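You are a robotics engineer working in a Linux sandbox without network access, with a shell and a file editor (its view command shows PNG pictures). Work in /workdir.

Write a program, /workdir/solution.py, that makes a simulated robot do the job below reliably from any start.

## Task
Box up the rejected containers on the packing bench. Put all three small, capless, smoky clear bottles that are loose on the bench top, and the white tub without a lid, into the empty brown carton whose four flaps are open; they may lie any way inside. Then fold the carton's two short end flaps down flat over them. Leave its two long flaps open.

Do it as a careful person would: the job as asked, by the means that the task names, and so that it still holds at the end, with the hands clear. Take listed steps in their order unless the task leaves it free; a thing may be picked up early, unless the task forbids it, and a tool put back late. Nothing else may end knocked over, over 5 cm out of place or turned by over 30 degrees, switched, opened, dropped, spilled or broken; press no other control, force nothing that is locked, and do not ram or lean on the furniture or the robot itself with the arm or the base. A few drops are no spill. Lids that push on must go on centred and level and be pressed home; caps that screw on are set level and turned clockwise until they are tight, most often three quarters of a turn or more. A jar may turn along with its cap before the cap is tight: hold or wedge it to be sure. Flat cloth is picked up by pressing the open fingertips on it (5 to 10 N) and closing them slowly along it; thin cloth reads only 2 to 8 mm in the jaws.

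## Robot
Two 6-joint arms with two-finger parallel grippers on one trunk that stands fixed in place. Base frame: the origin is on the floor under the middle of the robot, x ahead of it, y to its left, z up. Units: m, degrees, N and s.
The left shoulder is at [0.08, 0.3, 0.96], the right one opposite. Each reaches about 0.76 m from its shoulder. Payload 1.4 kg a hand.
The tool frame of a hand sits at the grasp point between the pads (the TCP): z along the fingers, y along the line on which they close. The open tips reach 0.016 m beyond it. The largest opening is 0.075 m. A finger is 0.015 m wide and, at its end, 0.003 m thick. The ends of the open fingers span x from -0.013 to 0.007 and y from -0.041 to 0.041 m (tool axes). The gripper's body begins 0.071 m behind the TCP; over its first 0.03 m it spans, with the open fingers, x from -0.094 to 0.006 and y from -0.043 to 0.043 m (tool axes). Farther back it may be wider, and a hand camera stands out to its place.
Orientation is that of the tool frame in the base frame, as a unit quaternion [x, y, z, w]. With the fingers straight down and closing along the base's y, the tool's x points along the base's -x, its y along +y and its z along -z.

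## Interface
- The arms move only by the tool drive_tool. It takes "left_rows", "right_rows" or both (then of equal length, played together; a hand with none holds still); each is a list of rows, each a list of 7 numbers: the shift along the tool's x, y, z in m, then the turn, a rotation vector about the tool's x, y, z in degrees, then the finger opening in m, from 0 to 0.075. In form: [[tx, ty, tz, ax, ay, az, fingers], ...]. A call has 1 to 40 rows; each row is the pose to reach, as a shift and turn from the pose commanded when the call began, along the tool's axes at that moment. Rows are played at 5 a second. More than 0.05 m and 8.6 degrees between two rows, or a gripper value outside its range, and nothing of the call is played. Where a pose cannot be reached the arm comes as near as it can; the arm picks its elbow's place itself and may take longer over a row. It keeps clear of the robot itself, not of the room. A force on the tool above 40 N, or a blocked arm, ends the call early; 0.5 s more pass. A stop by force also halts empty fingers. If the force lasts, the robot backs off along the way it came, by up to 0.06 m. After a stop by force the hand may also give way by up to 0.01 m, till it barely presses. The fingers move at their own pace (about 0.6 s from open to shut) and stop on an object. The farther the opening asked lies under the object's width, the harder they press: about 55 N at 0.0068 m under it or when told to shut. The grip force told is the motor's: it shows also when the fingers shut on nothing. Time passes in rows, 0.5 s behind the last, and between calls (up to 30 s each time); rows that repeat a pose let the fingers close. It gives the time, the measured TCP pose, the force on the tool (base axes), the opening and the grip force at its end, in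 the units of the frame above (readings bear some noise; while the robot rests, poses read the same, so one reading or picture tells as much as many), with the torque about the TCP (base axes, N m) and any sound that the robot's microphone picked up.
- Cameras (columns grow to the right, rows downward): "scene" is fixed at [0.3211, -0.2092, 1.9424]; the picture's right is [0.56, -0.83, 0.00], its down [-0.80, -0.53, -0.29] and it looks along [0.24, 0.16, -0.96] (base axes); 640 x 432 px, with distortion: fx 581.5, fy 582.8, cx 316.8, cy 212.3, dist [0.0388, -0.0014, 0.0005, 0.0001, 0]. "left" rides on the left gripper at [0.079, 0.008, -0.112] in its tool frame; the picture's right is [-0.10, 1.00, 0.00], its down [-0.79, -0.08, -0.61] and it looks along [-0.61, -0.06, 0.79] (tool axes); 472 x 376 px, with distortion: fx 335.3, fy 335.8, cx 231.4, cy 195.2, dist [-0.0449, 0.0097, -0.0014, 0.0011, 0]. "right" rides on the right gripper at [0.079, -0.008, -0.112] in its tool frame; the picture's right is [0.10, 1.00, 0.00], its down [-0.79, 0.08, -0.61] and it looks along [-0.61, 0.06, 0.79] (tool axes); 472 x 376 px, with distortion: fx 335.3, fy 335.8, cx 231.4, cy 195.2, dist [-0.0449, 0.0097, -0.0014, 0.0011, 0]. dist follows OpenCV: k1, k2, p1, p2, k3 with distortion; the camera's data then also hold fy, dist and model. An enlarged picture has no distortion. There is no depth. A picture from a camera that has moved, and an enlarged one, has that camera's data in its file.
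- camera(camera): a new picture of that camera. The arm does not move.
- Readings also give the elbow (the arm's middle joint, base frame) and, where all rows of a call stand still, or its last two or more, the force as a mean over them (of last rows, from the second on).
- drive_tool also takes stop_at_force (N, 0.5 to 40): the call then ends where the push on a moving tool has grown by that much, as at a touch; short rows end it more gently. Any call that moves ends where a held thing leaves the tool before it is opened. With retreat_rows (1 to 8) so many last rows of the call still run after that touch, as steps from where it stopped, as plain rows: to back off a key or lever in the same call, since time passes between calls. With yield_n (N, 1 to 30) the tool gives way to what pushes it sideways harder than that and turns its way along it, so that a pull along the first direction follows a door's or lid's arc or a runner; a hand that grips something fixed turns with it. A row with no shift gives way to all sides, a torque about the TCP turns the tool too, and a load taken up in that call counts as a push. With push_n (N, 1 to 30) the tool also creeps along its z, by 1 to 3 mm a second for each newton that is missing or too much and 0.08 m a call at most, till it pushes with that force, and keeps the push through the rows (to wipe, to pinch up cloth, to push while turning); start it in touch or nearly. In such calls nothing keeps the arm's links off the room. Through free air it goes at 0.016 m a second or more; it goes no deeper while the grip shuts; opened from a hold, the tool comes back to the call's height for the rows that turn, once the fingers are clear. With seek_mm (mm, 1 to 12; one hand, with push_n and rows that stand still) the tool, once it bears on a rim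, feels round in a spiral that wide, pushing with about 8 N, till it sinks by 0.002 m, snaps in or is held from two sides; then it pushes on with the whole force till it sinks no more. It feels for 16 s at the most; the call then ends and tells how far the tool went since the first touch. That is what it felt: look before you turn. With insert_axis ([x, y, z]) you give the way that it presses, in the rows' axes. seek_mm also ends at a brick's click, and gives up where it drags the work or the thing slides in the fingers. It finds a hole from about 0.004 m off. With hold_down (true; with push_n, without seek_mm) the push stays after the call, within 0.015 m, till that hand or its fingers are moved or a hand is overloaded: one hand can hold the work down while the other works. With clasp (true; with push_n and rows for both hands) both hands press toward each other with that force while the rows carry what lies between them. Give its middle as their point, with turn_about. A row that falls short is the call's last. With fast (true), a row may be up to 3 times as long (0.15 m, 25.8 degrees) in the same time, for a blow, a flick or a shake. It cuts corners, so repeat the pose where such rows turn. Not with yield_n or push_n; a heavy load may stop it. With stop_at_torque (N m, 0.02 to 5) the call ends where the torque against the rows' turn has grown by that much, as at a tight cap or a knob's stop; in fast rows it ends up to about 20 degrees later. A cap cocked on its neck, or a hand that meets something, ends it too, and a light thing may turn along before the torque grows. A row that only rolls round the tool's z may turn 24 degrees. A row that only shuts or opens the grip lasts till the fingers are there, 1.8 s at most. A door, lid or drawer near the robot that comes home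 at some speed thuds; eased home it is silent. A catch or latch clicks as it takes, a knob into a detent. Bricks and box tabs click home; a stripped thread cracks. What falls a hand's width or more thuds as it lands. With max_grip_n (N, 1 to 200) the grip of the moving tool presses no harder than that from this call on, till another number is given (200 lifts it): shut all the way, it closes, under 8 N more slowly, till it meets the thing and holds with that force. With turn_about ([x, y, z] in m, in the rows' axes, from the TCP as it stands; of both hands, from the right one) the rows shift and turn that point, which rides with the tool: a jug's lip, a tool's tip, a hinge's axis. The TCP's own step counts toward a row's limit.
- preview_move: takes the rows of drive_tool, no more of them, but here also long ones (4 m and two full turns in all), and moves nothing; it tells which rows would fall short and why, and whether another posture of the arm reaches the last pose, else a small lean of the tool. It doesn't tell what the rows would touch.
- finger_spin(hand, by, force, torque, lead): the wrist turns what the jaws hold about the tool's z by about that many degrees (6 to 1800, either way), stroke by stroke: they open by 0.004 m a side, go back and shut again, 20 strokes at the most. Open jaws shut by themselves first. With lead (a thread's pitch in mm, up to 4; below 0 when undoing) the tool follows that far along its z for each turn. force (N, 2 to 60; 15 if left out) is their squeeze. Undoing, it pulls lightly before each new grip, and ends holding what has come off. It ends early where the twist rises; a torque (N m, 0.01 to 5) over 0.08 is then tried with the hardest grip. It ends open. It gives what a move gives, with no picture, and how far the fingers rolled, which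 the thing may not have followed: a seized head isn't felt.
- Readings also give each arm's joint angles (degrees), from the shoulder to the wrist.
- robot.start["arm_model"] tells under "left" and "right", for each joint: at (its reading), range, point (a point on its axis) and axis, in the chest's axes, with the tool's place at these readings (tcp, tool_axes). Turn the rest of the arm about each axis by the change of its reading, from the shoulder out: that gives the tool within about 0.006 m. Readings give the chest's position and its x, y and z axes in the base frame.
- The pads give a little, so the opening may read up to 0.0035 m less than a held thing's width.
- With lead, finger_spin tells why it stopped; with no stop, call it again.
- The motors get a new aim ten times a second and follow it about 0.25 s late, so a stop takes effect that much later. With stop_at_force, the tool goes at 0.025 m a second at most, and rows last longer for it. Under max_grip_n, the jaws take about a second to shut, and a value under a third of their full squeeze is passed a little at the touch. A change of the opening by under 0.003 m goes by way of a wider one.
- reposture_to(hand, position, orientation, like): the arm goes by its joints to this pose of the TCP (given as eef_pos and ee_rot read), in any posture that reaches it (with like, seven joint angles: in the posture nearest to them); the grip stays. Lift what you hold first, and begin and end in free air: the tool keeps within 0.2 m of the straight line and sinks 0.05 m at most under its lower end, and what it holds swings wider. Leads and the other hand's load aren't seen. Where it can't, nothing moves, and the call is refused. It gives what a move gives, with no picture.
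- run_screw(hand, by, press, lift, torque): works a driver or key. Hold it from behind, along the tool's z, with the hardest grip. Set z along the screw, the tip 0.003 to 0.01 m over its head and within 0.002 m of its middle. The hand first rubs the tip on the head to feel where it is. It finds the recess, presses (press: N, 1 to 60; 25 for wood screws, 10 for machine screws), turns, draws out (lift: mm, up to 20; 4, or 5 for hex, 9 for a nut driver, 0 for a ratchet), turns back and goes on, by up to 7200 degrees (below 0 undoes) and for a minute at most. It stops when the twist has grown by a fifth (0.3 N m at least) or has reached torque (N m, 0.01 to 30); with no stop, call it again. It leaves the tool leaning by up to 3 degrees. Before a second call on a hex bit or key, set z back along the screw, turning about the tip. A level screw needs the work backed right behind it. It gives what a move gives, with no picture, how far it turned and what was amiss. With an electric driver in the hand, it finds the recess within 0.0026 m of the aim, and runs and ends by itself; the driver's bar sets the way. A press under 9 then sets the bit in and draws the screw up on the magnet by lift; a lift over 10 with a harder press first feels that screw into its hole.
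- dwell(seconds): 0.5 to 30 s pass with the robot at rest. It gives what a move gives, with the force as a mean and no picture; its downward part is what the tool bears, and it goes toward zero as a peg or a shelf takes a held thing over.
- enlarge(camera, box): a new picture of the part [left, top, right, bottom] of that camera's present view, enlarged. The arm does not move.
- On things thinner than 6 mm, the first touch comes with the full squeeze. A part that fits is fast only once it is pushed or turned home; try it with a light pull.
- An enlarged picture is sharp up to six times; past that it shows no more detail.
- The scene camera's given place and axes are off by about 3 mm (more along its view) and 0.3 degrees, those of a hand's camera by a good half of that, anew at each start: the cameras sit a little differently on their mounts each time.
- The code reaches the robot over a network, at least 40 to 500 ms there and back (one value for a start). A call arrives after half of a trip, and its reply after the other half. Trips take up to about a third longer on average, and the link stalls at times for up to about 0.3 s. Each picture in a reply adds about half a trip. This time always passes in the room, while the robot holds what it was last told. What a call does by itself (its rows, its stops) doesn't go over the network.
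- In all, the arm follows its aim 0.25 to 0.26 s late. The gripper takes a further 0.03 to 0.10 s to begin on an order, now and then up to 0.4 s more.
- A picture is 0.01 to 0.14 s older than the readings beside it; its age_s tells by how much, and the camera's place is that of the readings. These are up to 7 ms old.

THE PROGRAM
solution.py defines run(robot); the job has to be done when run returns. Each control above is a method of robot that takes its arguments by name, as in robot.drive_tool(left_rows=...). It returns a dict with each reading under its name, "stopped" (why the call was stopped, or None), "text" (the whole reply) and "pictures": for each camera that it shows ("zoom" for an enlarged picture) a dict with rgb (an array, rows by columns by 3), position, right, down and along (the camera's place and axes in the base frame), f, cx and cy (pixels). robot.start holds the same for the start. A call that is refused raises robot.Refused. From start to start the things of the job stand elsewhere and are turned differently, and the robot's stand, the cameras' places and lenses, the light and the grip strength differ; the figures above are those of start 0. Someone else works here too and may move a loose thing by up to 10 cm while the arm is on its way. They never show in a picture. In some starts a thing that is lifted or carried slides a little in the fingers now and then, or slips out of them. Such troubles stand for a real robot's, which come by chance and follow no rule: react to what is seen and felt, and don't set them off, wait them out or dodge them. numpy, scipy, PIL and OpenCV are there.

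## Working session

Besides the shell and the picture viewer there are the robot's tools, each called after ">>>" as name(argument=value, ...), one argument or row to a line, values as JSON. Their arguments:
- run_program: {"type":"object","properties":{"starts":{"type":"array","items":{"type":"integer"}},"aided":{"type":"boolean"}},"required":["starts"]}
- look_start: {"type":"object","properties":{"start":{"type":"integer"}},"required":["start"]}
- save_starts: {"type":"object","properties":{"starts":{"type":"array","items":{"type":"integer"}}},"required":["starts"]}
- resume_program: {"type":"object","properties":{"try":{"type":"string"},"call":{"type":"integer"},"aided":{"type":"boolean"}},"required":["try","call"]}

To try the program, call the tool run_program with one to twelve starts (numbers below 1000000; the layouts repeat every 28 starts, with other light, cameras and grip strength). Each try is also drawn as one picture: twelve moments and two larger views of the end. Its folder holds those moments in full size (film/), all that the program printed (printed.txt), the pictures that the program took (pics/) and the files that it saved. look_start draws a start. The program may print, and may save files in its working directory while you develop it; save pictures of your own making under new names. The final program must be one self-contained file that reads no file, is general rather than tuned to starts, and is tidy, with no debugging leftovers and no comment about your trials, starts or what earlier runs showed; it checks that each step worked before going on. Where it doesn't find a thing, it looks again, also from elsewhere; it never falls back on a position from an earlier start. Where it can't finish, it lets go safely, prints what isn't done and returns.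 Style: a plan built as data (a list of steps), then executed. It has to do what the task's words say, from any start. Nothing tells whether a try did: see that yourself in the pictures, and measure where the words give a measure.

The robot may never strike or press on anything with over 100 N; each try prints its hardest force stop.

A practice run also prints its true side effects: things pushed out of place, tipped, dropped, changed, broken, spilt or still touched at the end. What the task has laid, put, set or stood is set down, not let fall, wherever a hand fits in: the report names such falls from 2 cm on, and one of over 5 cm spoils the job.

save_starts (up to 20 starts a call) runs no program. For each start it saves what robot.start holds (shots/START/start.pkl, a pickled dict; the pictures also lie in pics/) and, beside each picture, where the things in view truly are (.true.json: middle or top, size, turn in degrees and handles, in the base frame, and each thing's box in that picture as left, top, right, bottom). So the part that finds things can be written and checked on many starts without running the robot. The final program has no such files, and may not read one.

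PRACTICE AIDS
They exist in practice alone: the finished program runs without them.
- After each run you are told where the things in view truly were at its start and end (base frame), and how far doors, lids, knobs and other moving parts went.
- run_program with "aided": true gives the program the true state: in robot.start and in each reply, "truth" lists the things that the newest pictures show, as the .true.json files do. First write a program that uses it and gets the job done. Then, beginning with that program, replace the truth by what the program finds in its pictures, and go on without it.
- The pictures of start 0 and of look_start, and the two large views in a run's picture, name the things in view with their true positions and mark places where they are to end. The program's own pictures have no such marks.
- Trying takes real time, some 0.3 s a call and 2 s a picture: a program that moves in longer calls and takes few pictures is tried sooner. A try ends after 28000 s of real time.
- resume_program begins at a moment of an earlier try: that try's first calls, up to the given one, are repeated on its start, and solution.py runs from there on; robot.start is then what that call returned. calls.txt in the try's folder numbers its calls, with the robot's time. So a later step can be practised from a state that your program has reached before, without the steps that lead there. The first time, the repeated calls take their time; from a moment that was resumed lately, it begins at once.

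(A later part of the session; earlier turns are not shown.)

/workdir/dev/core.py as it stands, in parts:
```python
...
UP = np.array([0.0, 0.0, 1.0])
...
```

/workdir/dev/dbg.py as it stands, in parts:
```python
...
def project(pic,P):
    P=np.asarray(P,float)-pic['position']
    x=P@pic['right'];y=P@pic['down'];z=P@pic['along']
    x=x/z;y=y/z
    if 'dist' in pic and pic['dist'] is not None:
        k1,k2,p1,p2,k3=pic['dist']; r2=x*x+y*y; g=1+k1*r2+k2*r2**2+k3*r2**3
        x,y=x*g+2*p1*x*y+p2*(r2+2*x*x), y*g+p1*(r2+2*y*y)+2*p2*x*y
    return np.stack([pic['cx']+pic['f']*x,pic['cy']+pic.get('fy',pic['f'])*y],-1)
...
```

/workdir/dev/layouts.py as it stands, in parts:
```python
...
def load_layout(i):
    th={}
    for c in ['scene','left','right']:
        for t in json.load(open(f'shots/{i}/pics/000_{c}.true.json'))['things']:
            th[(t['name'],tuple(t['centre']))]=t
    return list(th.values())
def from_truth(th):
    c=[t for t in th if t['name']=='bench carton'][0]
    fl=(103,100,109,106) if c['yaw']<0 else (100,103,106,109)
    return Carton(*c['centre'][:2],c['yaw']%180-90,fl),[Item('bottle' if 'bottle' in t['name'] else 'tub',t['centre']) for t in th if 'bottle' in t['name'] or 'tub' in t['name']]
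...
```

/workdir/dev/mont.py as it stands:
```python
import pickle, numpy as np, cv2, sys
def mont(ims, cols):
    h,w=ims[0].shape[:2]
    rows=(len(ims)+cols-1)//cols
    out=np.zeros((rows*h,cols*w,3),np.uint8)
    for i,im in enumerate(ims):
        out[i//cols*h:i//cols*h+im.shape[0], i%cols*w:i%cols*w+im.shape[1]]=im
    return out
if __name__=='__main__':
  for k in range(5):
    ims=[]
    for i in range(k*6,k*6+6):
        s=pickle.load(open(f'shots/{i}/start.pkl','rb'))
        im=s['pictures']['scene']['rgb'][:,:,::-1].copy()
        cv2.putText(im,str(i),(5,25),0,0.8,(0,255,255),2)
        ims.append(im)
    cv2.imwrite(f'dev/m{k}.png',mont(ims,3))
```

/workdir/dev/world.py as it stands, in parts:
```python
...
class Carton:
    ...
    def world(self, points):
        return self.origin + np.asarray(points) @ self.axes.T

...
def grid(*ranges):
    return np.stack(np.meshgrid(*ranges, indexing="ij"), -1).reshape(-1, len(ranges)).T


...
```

>>> run_program(
  starts=[0,1,3,8,13,17],
  aided=true,
)

```text
start 0: the program ran to its end; ended at 88 s after 69 calls; force stops 0; side effects: none; picture: runs/006_start0/film.png
truly, at the start (base frame, m): retained sample bottle middle [0.713, -0.3, 0.862], turned 84.0 degrees; bench carton middle [0.591, -0.083, 0.871], turned -86.0 degrees; retained sample bottle middle [0.62, 0.137, 0.862], turned 33.0 degrees; cracked bottle middle [0.528, -0.4, 0.862], turned 168.0 degrees; small tub middle [0.61, 0.448, 0.869], turned 75.0 degrees; bench carton first short flap middle [0.601, -0.244, 0.968], turned to 100.0 degrees (shut 0.0, open 115.0); bench carton second short flap middle [0.581, 0.081, 0.968], turned to 103.0 degrees (shut 0.0, open 115.0); bench carton second long flap middle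 [0.472, -0.091, 0.972], turned to 109.0 degrees (shut 0.0, open 115.0); tool drawer middle [0.624, -0.4, 0.695], slid to 0.0 (shut 0.0, open 0.36)
truly, at the end (base frame, m): retained sample bottle middle [0.713, -0.3, 0.862], turned 84.0 degrees; bench carton middle [0.591, -0.083, 0.871], turned -86.0 degrees; retained sample bottle middle [0.62, 0.137, 0.862], turned 33.0 degrees; cracked bottle middle [0.528, -0.4, 0.862], turned 168.0 degrees; small tub middle [0.61, 0.448, 0.869], turned 75.0 degrees; bench carton first short flap middle [0.601, -0.244, 0.968], turned to 100.0 degrees (shut 0.0, open 115.0); bench carton second short flap middle [0.581, 0.081, 0.968], turned to 103.0 degrees (shut 0.0, open 115.0); bench carton second long flap middle [0.472, -0.091, 0.972], turned to 109.0 degrees (shut 0.0, open 115.0)
truly, parts that move: bench carton first short flap turns from 0 (shut) to 115 (open) degrees: 100 at the start, 100 to 100 on the way, 100 at the end; bench carton second short flap turns from 0 (shut) to 115 (open) degrees: 103 at the start, 103 to 103 on the way, 103 at the end; bench carton second long flap turns from 0 (shut) to 115 (open) degrees: 109 at the start, 109 to 109 on the way, 109 at the end; tool drawer slides from 0 (shut) to 360 (open) mm: 0 at the start, 0 to 0 on the way, 0 at the end; bench carton first long flap turns from 0 (shut) to 115 (open) degrees: 106 at the start, 106 to 106 on the way, 106 at the end; packed carton first long flap turns from 0 (shut) to 115 (open) degrees: 3.7 at the start, 3.7 to 3.7 on the way, 3.7 at the end; packed carton second short flap turns from 0 (shut) to 115 (open) degrees: -0 at the start, -0 to -0 on the way, -0 at the end; scale tare button slides from 0 (shut) to 5 (open) mm: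 -0 at the start, -0 to -0 on the way, -0 at the end
plan left gap 0.053 0.0s
plan right gap 0.115 0.0s
state [ 0.591 -0.083  0.   ] 4.0 [103.0, 100.0, 109.0, 107] [('b', [0.713, -0.3, 0.862]), ('b', [0.62, 0.137, 0.862]), ('b', [0.528, -0.4, 0.862]), ('t', [0.61, 0.448, 0.869])]
zoom [192.  71.] [496. 354.] (435, 640, 3) 901.4
zoom [10.  0.] [351. 247.] (435, 640, 3) 1035.2
zoom [363. 152.] [639. 431.] (435, 640, 3) 910.4
fixed [False, False, False]
plan left gap 0.087 0.0s
plan left gap 0.087 0.0s
plan left gap 0.051 0.0s
plan left gap 0.055 0.0s
plan left gap 0.030 0.0s
plan left gap 0.044 0.1s
plan left gap 0.022 0.0s
plan left gap 0.152 0.0s
plan left gap 0.067 0.0s
plan left gap 0.076 0.0s
plan left gap 0.044 0.2s
plan left gap 0.045 0.0s
plan left gap 0.045 0.0s
plan left gap 0.041 0.0s
plan left gap 0.041 0.0s
fixed [False, False, False]
plan right gap 0.054 0.0s
plan right gap 0.054 0.0s
plan right gap 0.057 0.0s
plan right gap 0.057 0.0s
plan right gap 0.067 0.0s
plan right gap 0.067 0.0s
plan right gap 0.049 0.0s
plan right gap 0.046 0.0s
plan right gap 0.069 0.0s
plan right gap 0.090 0.0s
plan right gap 0.034 0.1s
plan right gap 0.043 0.0s
plan right gap 0.042 0.2s
plan right gap 0.047 0.0s
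plan right gap 0.047 0.0s

start 1: the program ran to its end; ended at 89 s after 69 calls; force stops 0; side effects: none; picture: runs/006_start1/film.png
truly, at the start (base frame, m): retained sample bottle middle [0.673, -0.311, 0.862], turned -89.0 degrees; bench carton middle [0.558, 0.034, 0.871], turned 90.0 degrees; retained sample bottle middle [0.595, 0.298, 0.862], turned -33.0 degrees; cracked bottle middle [0.705, -0.43, 0.862], turned 113.0 degrees; small tub middle [0.671, 0.391, 0.869], turned 38.0 degrees; bench carton first short flap middle [0.557, 0.196, 0.968], turned to 100.0 degrees (shut 0.0, open 115.0); bench carton second short flap middle [0.559, -0.13, 0.968], turned to 103.0 degrees (shut 0.0, open 115.0); bench carton first long flap middle [0.441, 0.033, 0.973], turned to 106.0 degrees (shut 0.0, open 115.0); tool drawer middle [0.624, -0.45, 0.695], slid to 0.0 (shut 0.0, open 0.36); bench carton second long flap middle [0.678, 0.035, 0.972], turned to 109.0 degrees (shut 0.0, open 115.0); packed carton first long flap middle [0.817, 0.418, 0.928], turned to 3.7 degrees (shut 0.0, open 115.0)
truly, at the end (base frame, m): retained sample bottle middle [0.765, -0.325, 0.862], turned -91.0 degrees; bench carton middle [0.558, 0.034, 0.871], turned 90.0 degrees; retained sample bottle middle [0.595, 0.298, 0.862], turned -33.0 degrees; cracked bottle middle [0.705, -0.43, 0.862], turned 113.0 degrees; small tub middle [0.671, 0.391, 0.869], turned 38.0 degrees; bench carton first short flap middle [0.557, 0.196, 0.968], turned to 100.0 degrees (shut 0.0, open 115.0); bench carton second short flap middle [0.559, -0.13, 0.968], turned to 103.0 degrees (shut 0.0, open 115.0); bench carton first long flap middle [0.441, 0.033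, 0.973], turned to 106.0 degrees (shut 0.0, open 115.0)
truly, parts that move: bench carton first short flap turns from 0 (shut) to 115 (open) degrees: 100 at the start, 100 to 100 on the way, 100 at the end; bench carton second short flap turns from 0 (shut) to 115 (open) degrees: 103 at the start, 103 to 103 on the way, 103 at the end; bench carton first long flap turns from 0 (shut) to 115 (open) degrees: 106 at the start, 106 to 106 on the way, 106 at the end; tool drawer slides from 0 (shut) to 360 (open) mm: 0 at the start, 0 to 0 on the way, 0 at the end; bench carton second long flap turns from 0 (shut) to 115 (open) degrees: 109 at the start, 109 to 109 on the way, 109 at the end; packed carton first long flap turns from 0 (shut) to 115 (open) degrees: 3.7 at the start, 3.7 to 3.7 on the way, 3.7 at the end; supply drawer slides from 0 (shut) to 360 (open) mm: 0 at the start, 0 to 0 on the way, 0 at the end; packed carton second short flap turns from 0 (shut) to 115 (open) degrees: -0 at the start, -0 to -0 on the way, -0 at the end
plan left gap 0.054 0.0s
plan right gap 0.053 0.0s
state [0.558 0.034 0.   ] 0.0 [100.0, 103.0, 106.0, 107] [('b', [0.673, -0.311, 0.862]), ('b', [0.595, 0.298, 0.862]), ('b', [0.705, -0.43, 0.862]), ('t', [0.671, 0.391, 0.869])]
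zoom [232. 102.] [391. 278.] (435, 640, 3) 905.2
zoom [305.  41.] [462. 200.] (435, 640, 3) 1007.5
zoom [178. 221.] [384. 431.] (435, 640, 3) 767.5
fixed [False, False, False]
plan left gap 0.059 0.0s
plan left gap 0.059 0.0s
plan left gap 0.080 0.0s
plan left gap 0.052 0.0s
plan left gap 0.039 0.2s
plan left gap 0.041 0.2s
plan left gap 0.095 0.0s
plan left gap 0.100 0.0s
plan left gap 0.047 0.2s
plan left gap 0.105 0.0s
plan left gap 0.030 0.0s
plan left gap 0.030 0.0s
plan left gap 0.030 0.0s
plan left gap 0.041 0.0s
plan left gap 0.041 0.0s
fixed [False, False, False]
plan right gap 0.061 0.0s
plan right gap 0.043 0.0s
plan right gap 0.021 0.0s
plan right gap 0.055 0.0s
plan right gap 0.109 0.0s
plan right gap 0.062 0.0s
plan right gap 0.062 0.0s
plan right gap 0.068 0.0s
plan right gap 0.047 0.0s
plan right gap 0.061 0.0s
plan right gap 0.047 0.0s
plan right gap 0.047 0.0s
plan right gap 0.043 0.0s
plan right gap 0.047 0.0s
plan right gap 0.047 0.0s

start 3: the program ran to its end; ended at 83 s after 69 calls; force stops 0; side effects: none; picture: runs/006_start3/film.png
truly, at the start (base frame, m): retained sample bottle middle [0.57, -0.156, 0.862], turned -70.0 degrees; bench carton middle [0.573, 0.082, 0.871], turned -90.0 degrees; retained sample bottle middle [0.52, 0.394, 0.862], turned 11.0 degrees; cracked bottle middle [0.507, -0.414, 0.862], turned 165.0 degrees; small tub middle [0.662, 0.384, 0.869], turned -108.0 degrees; bench carton first short flap middle [0.574, -0.08, 0.968], turned to 100.0 degrees (shut 0.0, open 115.0); bench carton second short flap middle [0.572, 0.246, 0.968], turned to 103.0 degrees (shut 0.0, open 115.0); bench carton second long flap middle [0.453, 0.081, 0.972], turned to 109.0 degrees (shut 0.0, open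 115.0); tool drawer middle [0.624, -0.35, 0.695], slid to 0.0 (shut 0.0, open 0.36); bench carton first long flap middle [0.69, 0.083, 0.973], turned to 106.0 degrees (shut 0.0, open 115.0)
truly, at the end (base frame, m): retained sample bottle middle [0.57, -0.156, 0.862], turned -70.0 degrees; bench carton middle [0.573, 0.082, 0.871], turned -90.0 degrees; retained sample bottle middle [0.52, 0.394, 0.862], turned 11.0 degrees; cracked bottle middle [0.507, -0.414, 0.862], turned 165.0 degrees; small tub middle [0.662, 0.384, 0.869], turned -108.0 degrees; bench carton first short flap middle [0.574, -0.08, 0.968], turned to 100.0 degrees (shut 0.0, open 115.0); bench carton second short flap middle [0.572, 0.246, 0.968], turned to 103.0 degrees (shut 0.0, open 115.0); bench carton second long flap middle [0.453, 0.081, 0.972], turned to 109.0 degrees (shut 0.0, open 115.0)
truly, parts that move: bench carton first short flap turns from 0 (shut) to 115 (open) degrees: 100 at the start, 100 to 100 on the way, 100 at the end; bench carton second short flap turns from 0 (shut) to 115 (open) degrees: 103 at the start, 103 to 103 on the way, 103 at the end; bench carton second long flap turns from 0 (shut) to 115 (open) degrees: 109 at the start, 109 to 109 on the way, 109 at the end; tool drawer slides from 0 (shut) to 360 (open) mm: 0 at the start, 0 to 0 on the way, 0 at the end; bench carton first long flap turns from 0 (shut) to 115 (open) degrees: 106 at the start, 106 to 106 on the way, 106 at the end; packed carton first long flap turns from 0 (shut) to 115 (open) degrees: 3.7 at the start, 3.7 to 3.7 on the way, 3.7 at the end; packed carton second short flap turns from 0 (shut) to 115 (open) degrees: -0 at the start, -0 to -0 on the way, -0 at the end; packed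 carton second long flap turns from 0 (shut) to 115 (open) degrees: 6.7 at the start, 6.7 to 6.7 on the way, 6.7 at the end
plan left gap 0.115 0.0s
plan right gap 0.053 0.0s
state [0.573 0.082 0.   ] 0.0 [103.0, 100.0, 109.0, 107] [('b', [0.57, -0.156, 0.862]), ('b', [0.52, 0.394, 0.862]), ('b', [0.507, -0.414, 0.862]), ('t', [0.662, 0.384, 0.869])]
zoom [229.  69.] [431. 283.] (435, 640, 3) 878.6
zoom [195.   0.] [382. 173.] (435, 640, 3) 1099.0
zoom [317. 171.] [598. 431.] (435, 640, 3) 730.6
fixed [False, False, False]
plan left gap 0.088 0.0s
plan left gap 0.058 0.0s
plan left gap 0.041 0.2s
plan left gap 0.063 0.0s
plan left gap 0.079 0.0s
plan left gap 0.115 0.0s
plan left gap 0.095 0.0s
plan left gap 0.095 0.0s
plan left gap 0.092 0.0s
plan left gap 0.088 0.0s
plan left gap 0.069 0.0s
plan left gap 0.047 0.0s
plan left gap 0.020 0.0s
plan left gap 0.020 0.2s
plan left gap 0.025 0.0s
fixed [False, False, False]
plan right gap 0.090 0.0s
plan right gap 0.089 0.0s
plan right gap 0.020 0.0s
plan right gap 0.049 0.0s
plan right gap 0.078 0.0s
plan right gap 0.079 0.0s
plan right gap 0.062 0.0s
plan right gap 0.062 0.0s
plan right gap 0.068 0.0s
plan right gap 0.047 0.0s
plan right gap 0.041 0.0s
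plan right gap 0.046 0.0s
plan right gap 0.046 0.0s
plan right gap 0.047 0.0s
plan right gap 0.047 0.0s

start 8: the program ran to its end; ended at 82 s after 65 calls; force stops 0; side effects: none; picture: runs/006_start8/film.png
truly, at the start (base frame, m): retained sample bottle middle [0.636, -0.251, 0.862], turned -92.0 degrees; bench carton middle [0.575, -0.051, 0.871], turned -94.0 degrees; retained sample bottle middle [0.516, 0.201, 0.862], turned 119.0 degrees; cracked bottle middle [0.681, -0.356, 0.862], turned 149.0 degrees; small tub middle [0.541, 0.421, 0.869], turned -49.0 degrees; bench carton first short flap middle [0.563, -0.212, 0.968], turned to 100.0 degrees (shut 0.0, open 115.0); bench carton second short flap middle [0.587, 0.113, 0.968], turned to 103.0 degrees (shut 0.0, open 115.0); bench carton second long flap middle [0.456, -0.042, 0.972], turned to 109.0 degrees (shut 0.0, open 115.0); tool drawer middle [0.624, -0.4, 0.695], slid to 0.0 (shut 0.0, open 0.36); bench carton first long flap middle [0.692, -0.06, 0.973], turned to 106.0 degrees (shut 0.0, open 115.0)
truly, at the end (base frame, m): retained sample bottle middle [0.636, -0.251, 0.862], turned -92.0 degrees; bench carton middle [0.575, -0.051, 0.871], turned -94.0 degrees; retained sample bottle middle [0.516, 0.201, 0.862], turned 119.0 degrees; cracked bottle middle [0.681, -0.356, 0.862], turned 149.0 degrees; small tub middle [0.541, 0.421, 0.869], turned -49.0 degrees; bench carton first short flap middle [0.563, -0.212, 0.968], turned to 100.0 degrees (shut 0.0, open 115.0); bench carton second short flap middle [0.587, 0.113, 0.968], turned to 103.0 degrees (shut 0.0, open 115.0); bench carton second long flap middle [0.456, -0.042, 0.972], turned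 to 109.0 degrees (shut 0.0, open 115.0)
truly, parts that move: bench carton first short flap turns from 0 (shut) to 115 (open) degrees: 100 at the start, 100 to 100 on the way, 100 at the end; bench carton second short flap turns from 0 (shut) to 115 (open) degrees: 103 at the start, 103 to 103 on the way, 103 at the end; bench carton second long flap turns from 0 (shut) to 115 (open) degrees: 109 at the start, 109 to 109 on the way, 109 at the end; tool drawer slides from 0 (shut) to 360 (open) mm: 0 at the start, 0 to 0 on the way, 0 at the end; bench carton first long flap turns from 0 (shut) to 115 (open) degrees: 106 at the start, 106 to 106 on the way, 106 at the end; packed carton first long flap turns from 0 (shut) to 115 (open) degrees: 3.7 at the start, 3.7 to 3.7 on the way, 3.7 at the end; packed carton second short flap turns from 0 (shut) to 115 (open) degrees: -0 at the start, -0 to -0 on the way, -0 at the end; scale tare button slides from 0 (shut) to 5 (open) mm: -0 at the start, -0 to -0 on the way, -0 at the end
plan left gap 0.054 0.0s
plan right gap 0.053 0.0s
state [ 0.575 -0.051  0.   ] -4.0 [103.0, 100.0, 109.0, 107] [('b', [0.636, -0.251, 0.862]), ('b', [0.516, 0.201, 0.862]), ('b', [0.681, -0.356, 0.862]), ('t', [0.541, 0.421, 0.869])]
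zoom [253.  88.] [446. 253.] (435, 640, 3) 1539.0
zoom [83. 31.] [313. 216.] (435, 640, 3) 1375.2
zoom [391.  86.] [581. 265.] (435, 640, 3) 1419.5
fixed [False, False, False]
plan left gap 0.103 0.0s
plan left gap 0.103 0.0s
plan left gap 0.109 0.0s
plan left gap 0.052 0.0s
plan left gap 0.046 0.0s
plan left gap 0.040 0.0s
plan left gap 0.046 0.0s
plan left gap 0.060 0.0s
plan left gap 0.131 0.0s
plan left gap 0.109 0.0s
plan left gap 0.078 0.0s
plan left gap 0.046 0.0s
plan left gap 0.046 0.0s
plan left gap 0.041 0.0s
plan left gap 0.041 0.0s
fixed [False, False, False]
plan right gap 0.166 0.0s
plan right gap 0.079 0.0s
plan right gap 0.047 0.2s
plan right gap 0.020 0.0s
plan right gap 0.061 0.0s
plan right gap 0.067 0.0s
plan right gap 0.043 0.0s
plan right gap 0.087 0.0s
plan right gap 0.075 0.0s
plan right gap 0.075 0.0s
plan right gap 0.023 0.0s
plan right gap 0.047 0.0s
plan right gap 0.047 0.0s

start 13: the program ran to its end; ended at 92 s after 69 calls; force stops 0; side effects: none; picture: runs/006_start13/film.png
truly, at the start (base frame, m): retained sample bottle middle [0.612, -0.322, 0.862], turned -17.0 degrees; bench carton middle [0.65, 0.0, 0.871], turned -90.0 degrees; retained sample bottle middle [0.761, 0.338, 0.862], turned -123.0 degrees; cracked bottle middle [0.717, -0.269, 0.862], turned -16.0 degrees; small tub middle [0.629, 0.244, 0.869], turned -68.0 degrees; bench carton first short flap middle [0.65, -0.162, 0.968], turned to 100.0 degrees (shut 0.0, open 115.0); bench carton second short flap middle [0.65, 0.164, 0.968], turned to 103.0 degrees (shut 0.0, open 115.0); bench carton second long flap middle [0.53, 0.0, 0.972], turned to 109.0 degrees (shut 0.0, open 115.0); tool drawer middle [0.674, -0.4, 0.695], slid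 to 0.0 (shut 0.0, open 0.36)
truly, at the end (base frame, m): retained sample bottle middle [0.612, -0.322, 0.862], turned -17.0 degrees; bench carton middle [0.65, 0.0, 0.871], turned -90.0 degrees; retained sample bottle middle [0.761, 0.338, 0.862], turned -123.0 degrees; cracked bottle middle [0.717, -0.269, 0.862], turned -16.0 degrees; small tub middle [0.629, 0.244, 0.869], turned -68.0 degrees; bench carton first short flap middle [0.65, -0.162, 0.968], turned to 100.0 degrees (shut 0.0, open 115.0); bench carton second short flap middle [0.65, 0.164, 0.968], turned to 103.0 degrees (shut 0.0, open 115.0)
truly, parts that move: bench carton first short flap turns from 0 (shut) to 115 (open) degrees: 100 at the start, 100 to 100 on the way, 100 at the end; bench carton second short flap turns from 0 (shut) to 115 (open) degrees: 103 at the start, 103 to 103 on the way, 103 at the end; bench carton second long flap turns from 0 (shut) to 115 (open) degrees: 109 at the start, 109 to 109 on the way, 109 at the end; tool drawer slides from 0 (shut) to 360 (open) mm: 0 at the start, 0 to 0 on the way, 0 at the end; bench carton first long flap turns from 0 (shut) to 115 (open) degrees: 106 at the start, 106 to 106 on the way, 106 at the end; packed carton first long flap turns from 0 (shut) to 115 (open) degrees: 3.7 at the start, 3.7 to 3.7 on the way, 3.7 at the end; packed carton second short flap turns from 0 (shut) to 115 (open) degrees: -0 at the start, -0 to -0 on the way, -0 at the end; packed carton second long flap turns from 0 (shut) to 115 (open) degrees: 6.7 at the start, 6.7 to 6.7 on the way, 6.7 at the end
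plan left gap 0.054 0.0s
plan right gap 0.053 0.0s
state [0.65 0.   0.  ] 0.0 [103.0, 100.0, 107, 107] [('b', [0.612, -0.322, 0.862]), ('b', [0.761, 0.338, 0.862]), ('b', [0.717, -0.269, 0.862]), ('t', [0.629, 0.244, 0.869])]
zoom [195.  90.] [402. 317.] (435, 640, 3) 837.1
zoom [ 97. 232.] [360. 431.] (435, 640, 3) 962.1
zoom [255.   0.] [459. 198.] (435, 640, 3) 975.1
fixed [False, False, False]
plan left gap 0.070 0.0s
plan left gap 0.069 0.0s
plan left gap 0.105 0.0s
plan left gap 0.087 0.0s
plan left gap 0.057 0.0s
plan left gap 0.059 0.0s
plan left gap 0.099 0.0s
plan left gap 0.099 0.0s
plan left gap 0.149 0.0s
plan left gap 0.130 0.0s
plan left gap 0.041 0.2s
plan left gap 0.027 0.0s
plan left gap 0.022 0.0s
plan left gap 0.040 0.0s
plan left gap 0.040 0.0s
fixed [False, False, False]
plan right gap 0.170 0.0s
plan right gap 0.162 0.0s
plan right gap 0.112 0.0s
plan right gap 0.110 0.0s
plan right gap 0.145 0.0s
plan right gap 0.069 0.0s
plan right gap 0.091 0.0s
plan right gap 0.139 0.0s
plan right gap 0.053 0.0s
plan right gap 0.053 0.0s
plan right gap 0.075 0.0s
plan right gap 0.047 0.0s
plan right gap 0.024 0.0s
plan right gap 0.024 0.0s
plan right gap 0.028 0.0s

start 17: the program ran to its end; ended at 93 s after 65 calls; force stops 0; side effects: none; picture: runs/006_start17/film.png
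truly, at the start (base frame, m): retained sample bottle middle [0.674, -0.202, 0.862], turned 19.0 degrees; bench carton middle [0.6, 0.0, 0.871], turned -90.0 degrees; retained sample bottle middle [0.64, 0.345, 0.862], turned 149.0 degrees; cracked bottle middle [0.525, -0.217, 0.862], turned 100.0 degrees; small tub middle [0.572, 0.221, 0.869], turned 22.0 degrees; bench carton first short flap middle [0.6, -0.162, 0.968], turned to 100.0 degrees (shut 0.0, open 115.0); bench carton second short flap middle [0.6, 0.164, 0.968], turned to 103.0 degrees (shut 0.0, open 115.0); tool drawer middle [0.624, -0.4, 0.695], slid to 0.0 (shut 0.0, open 0.36); bench carton second long flap middle [0.48, 0.0, 0.972], turned to 109.0 degrees (shut 0.0, open 115.0); bench carton first long flap middle [0.717, 0.0, 0.973], turned to 106.0 degrees (shut 0.0, open 115.0)
truly, at the end (base frame, m): retained sample bottle middle [0.674, -0.202, 0.862], turned 19.0 degrees; bench carton middle [0.6, 0.0, 0.871], turned -90.0 degrees; retained sample bottle middle [0.64, 0.345, 0.862], turned 149.0 degrees; cracked bottle middle [0.525, -0.217, 0.862], turned 100.0 degrees; small tub middle [0.572, 0.221, 0.869], turned 22.0 degrees; bench carton first short flap middle [0.6, -0.162, 0.968], turned to 100.0 degrees (shut 0.0, open 115.0); bench carton second short flap middle [0.6, 0.164, 0.968], turned to 103.0 degrees (shut 0.0, open 115.0)
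truly, parts that move: bench carton first short flap turns from 0 (shut) to 115 (open) degrees: 100 at the start, 100 to 100 on the way, 100 at the end; bench carton second short flap turns from 0 (shut) to 115 (open) degrees: 103 at the start, 103 to 103 on the way, 103 at the end; tool drawer slides from 0 (shut) to 360 (open) mm: 0 at the start, 0 to 0 on the way, 0 at the end; bench carton second long flap turns from 0 (shut) to 115 (open) degrees: 109 at the start, 109 to 109 on the way, 109 at the end; bench carton first long flap turns from 0 (shut) to 115 (open) degrees: 106 at the start, 106 to 106 on the way, 106 at the end; scale tare button slides from 0 (shut) to 5 (open) mm: -0 at the start, -0 to -0 on the way, -0 at the end; packed carton first long flap turns from 0 (shut) to 115 (open) degrees: 3.7 at the start, 3.7 to 3.7 on the way, 3.7 at the end; packed carton second short flap turns from 0 (shut) to 115 (open) degrees: -0 at the start, -0 to -0 on the way, -0 at the end
plan left gap 0.055 0.0s
plan right gap 0.054 0.0s
state [0.6 0.  0. ] 0.0 [103.0, 100.0, 107, 107] [('b', [0.674, -0.202, 0.862]), ('b', [0.64, 0.345, 0.862]), ('b', [0.525, -0.217, 0.862]), ('t', [0.572, 0.221, 0.869])]
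zoom [257. 134.] [443. 351.] (435, 640, 3) 1170.8
zoom [230.   0.] [429. 211.] (435, 640, 3) 1207.4
zoom [300. 280.] [529. 431.] (435, 640, 3) 1641.3
fixed [False, False, False]
plan left gap 0.052 0.0s
plan left gap 0.090 0.0s
plan left gap 0.118 0.0s
plan left gap 0.137 0.0s
plan left gap 0.073 0.0s
plan left gap 0.046 0.0s
plan left gap 0.048 0.0s
plan left gap 0.055 0.0s
plan left gap 0.058 0.0s
plan left gap 0.098 0.0s
plan left gap 0.039 0.1s
plan left gap 0.047 0.0s
plan left gap 0.039 0.2s
plan left gap 0.039 0.0s
fixed [False, False, False]
plan right gap 0.150 0.0s
plan right gap 0.126 0.0s
plan right gap 0.119 0.0s
plan right gap 0.050 0.0s
plan right gap 0.052 0.0s
plan right gap 0.105 0.0s
plan right gap 0.105 0.0s
plan right gap 0.128 0.0s
plan right gap 0.112 0.0s
plan right gap 0.118 0.0s
plan right gap 0.027 0.2s
plan right gap 0.043 0.0s
plan right gap 0.046 0.0s
plan right gap 0.046 0.0s
```

```bash
cd /workdir; cat > dev/show.py <<'E'
import sys,pickle,cv2; sys.path.insert(0,'dev')
from mont import mont
tags=sys.argv[1].split(','); step=int(sys.argv[2]); ims=[]
for run in sys.argv[3:]:
  for tag,cam,r,rep in pickle.load(open(run+'/log.pkl','rb')):
    if tag in tags:
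        im=r['pictures'][cam]['rgb'][:,:,::-1]
        if cam in('left','right'): im=im[::-1,::-1]
        im=cv2.resize(im,(380,300),interpolation=cv2.INTER_AREA); cv2.putText(im,run.split('start')[1]+cam[0]+tag,(5,20),0,0.6,(0,255,255),1); ims.append(im)
cv2.imwrite('dev/v.png',mont(ims[::step][:20],5))
E
python3 dev/show.py view 6 runs/006*
```

```text
(no output)
```

View /workdir/dev/v.png

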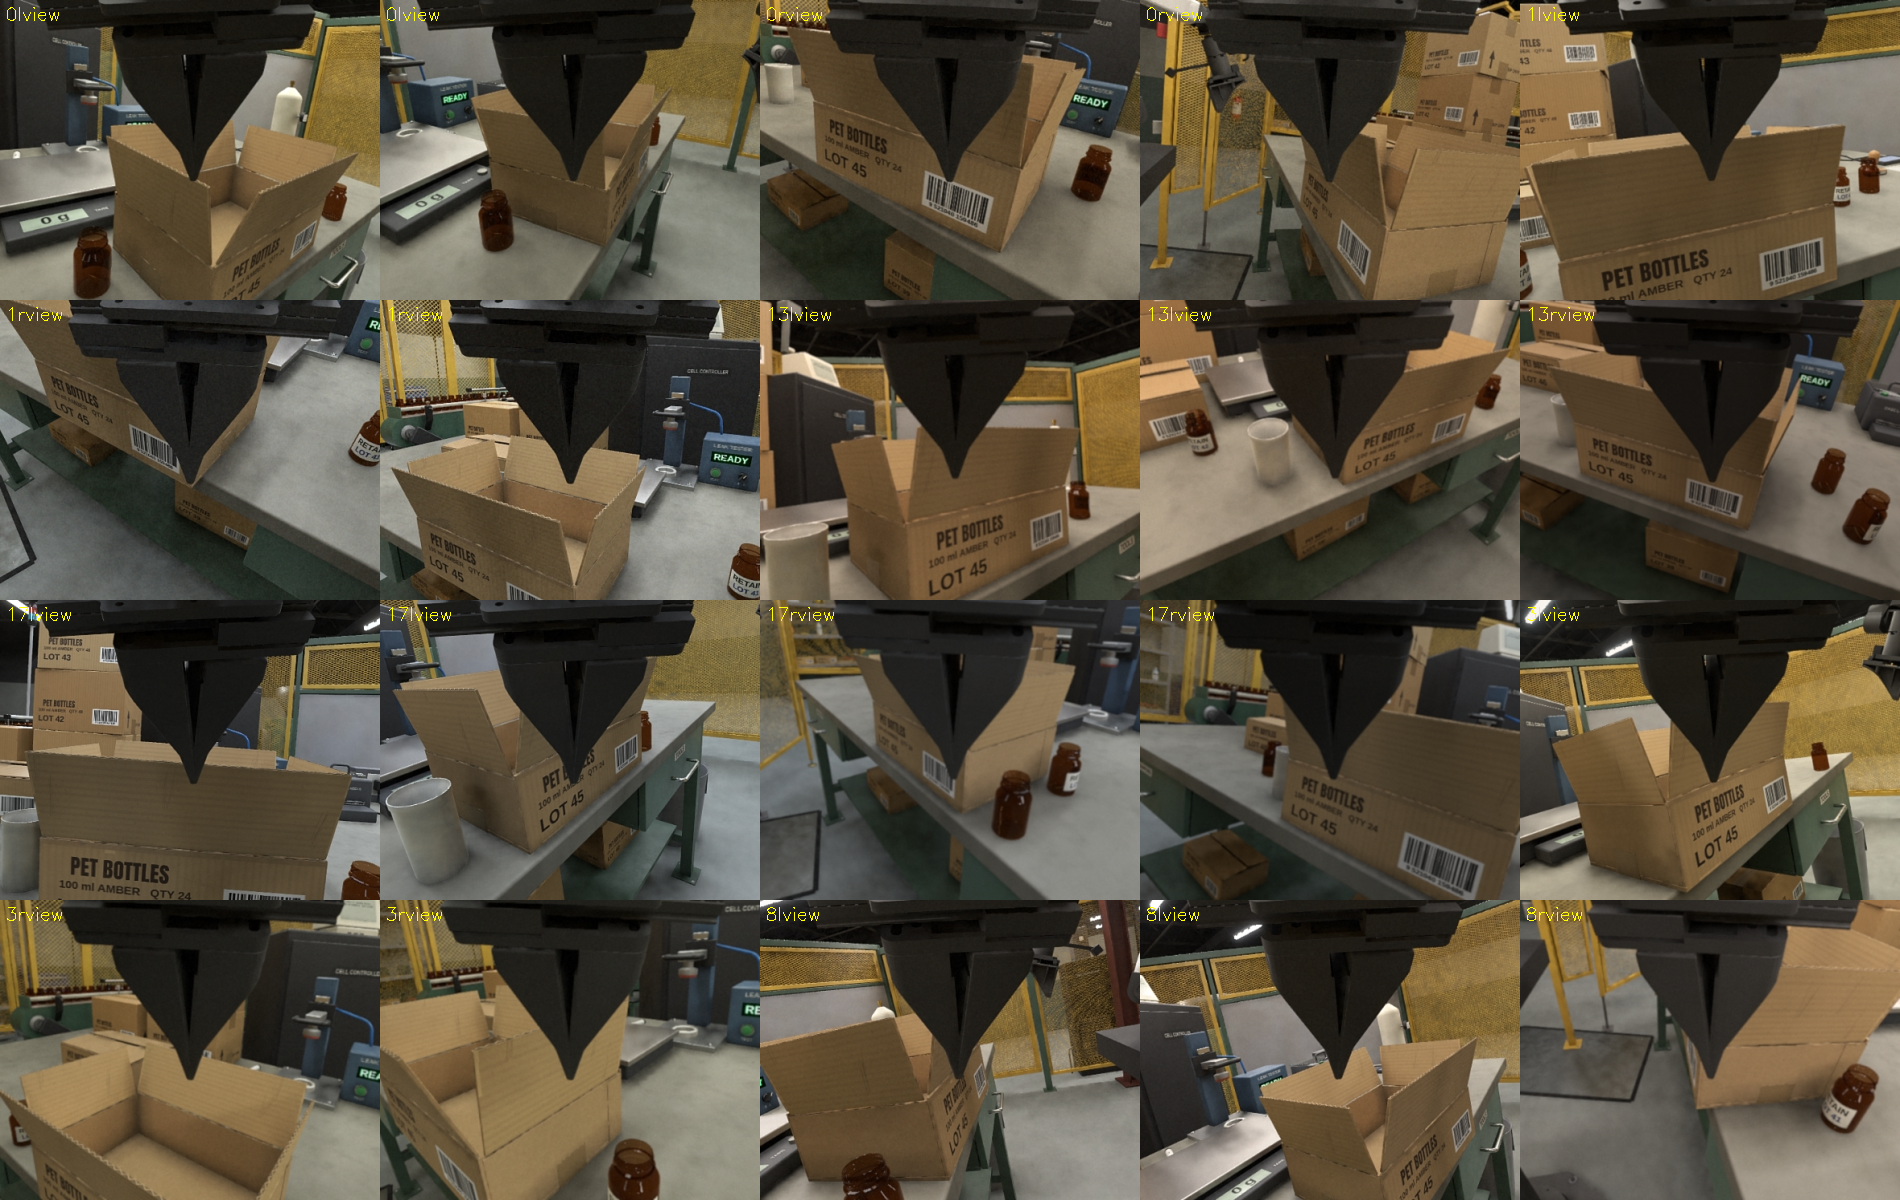

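```bash
cd /workdir; cat > dev/c1.py <<'E'
import sys,pickle; sys.path.insert(0,'dev')
for f in('core','world','dbg','layouts'): exec(open(f'dev/{f}.py').read())
np.set_printoptions(precision=2,suppress=True,linewidth=200)
def col(pic,P):
    uv=project(pic,P).round().astype(int); ok=(uv>=0).all(1)&(uv[:,0]<640)&(uv[:,1]<432)
    c=np.log(pic['rgb'][uv[ok,1],uv[ok,0]].astype(float)+6); c=np.median(np.c_[c[:,0]-c[:,1],c[:,1]-c[:,2],c[:,1]],0); return c
rows=[]
for i in range(40):
    C,items=from_truth(load_layout(i)); pic=pickle.load(open(f'shots/{i}/start.pkl','rb'))['pictures']['scene']
    x,y=grid(np.arange(0.55,0.72,0.01),np.arange(-0.6,0.6,0.01)); b=col(pic,np.c_[x,y,0*x+0.82][np.abs(y-C.origin[1])>0.22])
    x,y=grid(np.arange(-0.09,0.09,0.01),np.arange(-0.14,0.14,0.01)); c=col(pic,C.world(np.c_[x,y,0*x+0.92]))
    d=np.random.default_rng(0).uniform(-0.012,0.012,(40,3))
    bo=col(pic,np.vstack([k.centre+d+0.02*UP for k in items if k.kind=='bottle'])); 
    t=[k for k in items if k.kind=='tub']; t=col(pic,t[0].centre+d) if t else b*np.nan
    rows.append(np.r_[b,c,c-b,bo-b,t-b])
rows=np.array(rows); print('bench, card, card-bench, bottle-bench, tub-bench'); print(np.nanpercentile(rows,[0,10,50,90,100],axis=0))
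E
python3 dev/c1.py; python3 dev/show.py pre,high 2 runs/006*
```

```text
bench, card, card-bench, bottle-bench, tub-bench
[[-0.08  0.02  4.78  0.07  0.24  4.66  0.15  0.21 -0.17  0.19  0.17 -1.62 -0.01 -0.05 -0.5 ]
 [ 0.01  0.06  4.83  0.17  0.27  4.76  0.15  0.22 -0.13  0.22  0.19 -1.17 -0.01 -0.04 -0.35]
 [ 0.04  0.1   4.95  0.2   0.33  4.84  0.16  0.22 -0.09  0.32  0.38 -0.99 -0.   -0.02 -0.27]
 [ 0.06  0.15  5.06  0.22  0.37  4.97  0.17  0.23 -0.03  0.35  0.44 -0.86  0.01  0.   -0.11]
 [ 0.1   0.17  5.15  0.26  0.4   5.12  0.17  0.24 -0.02  0.54  0.57 -0.8   0.02  0.02  0.09]]
```

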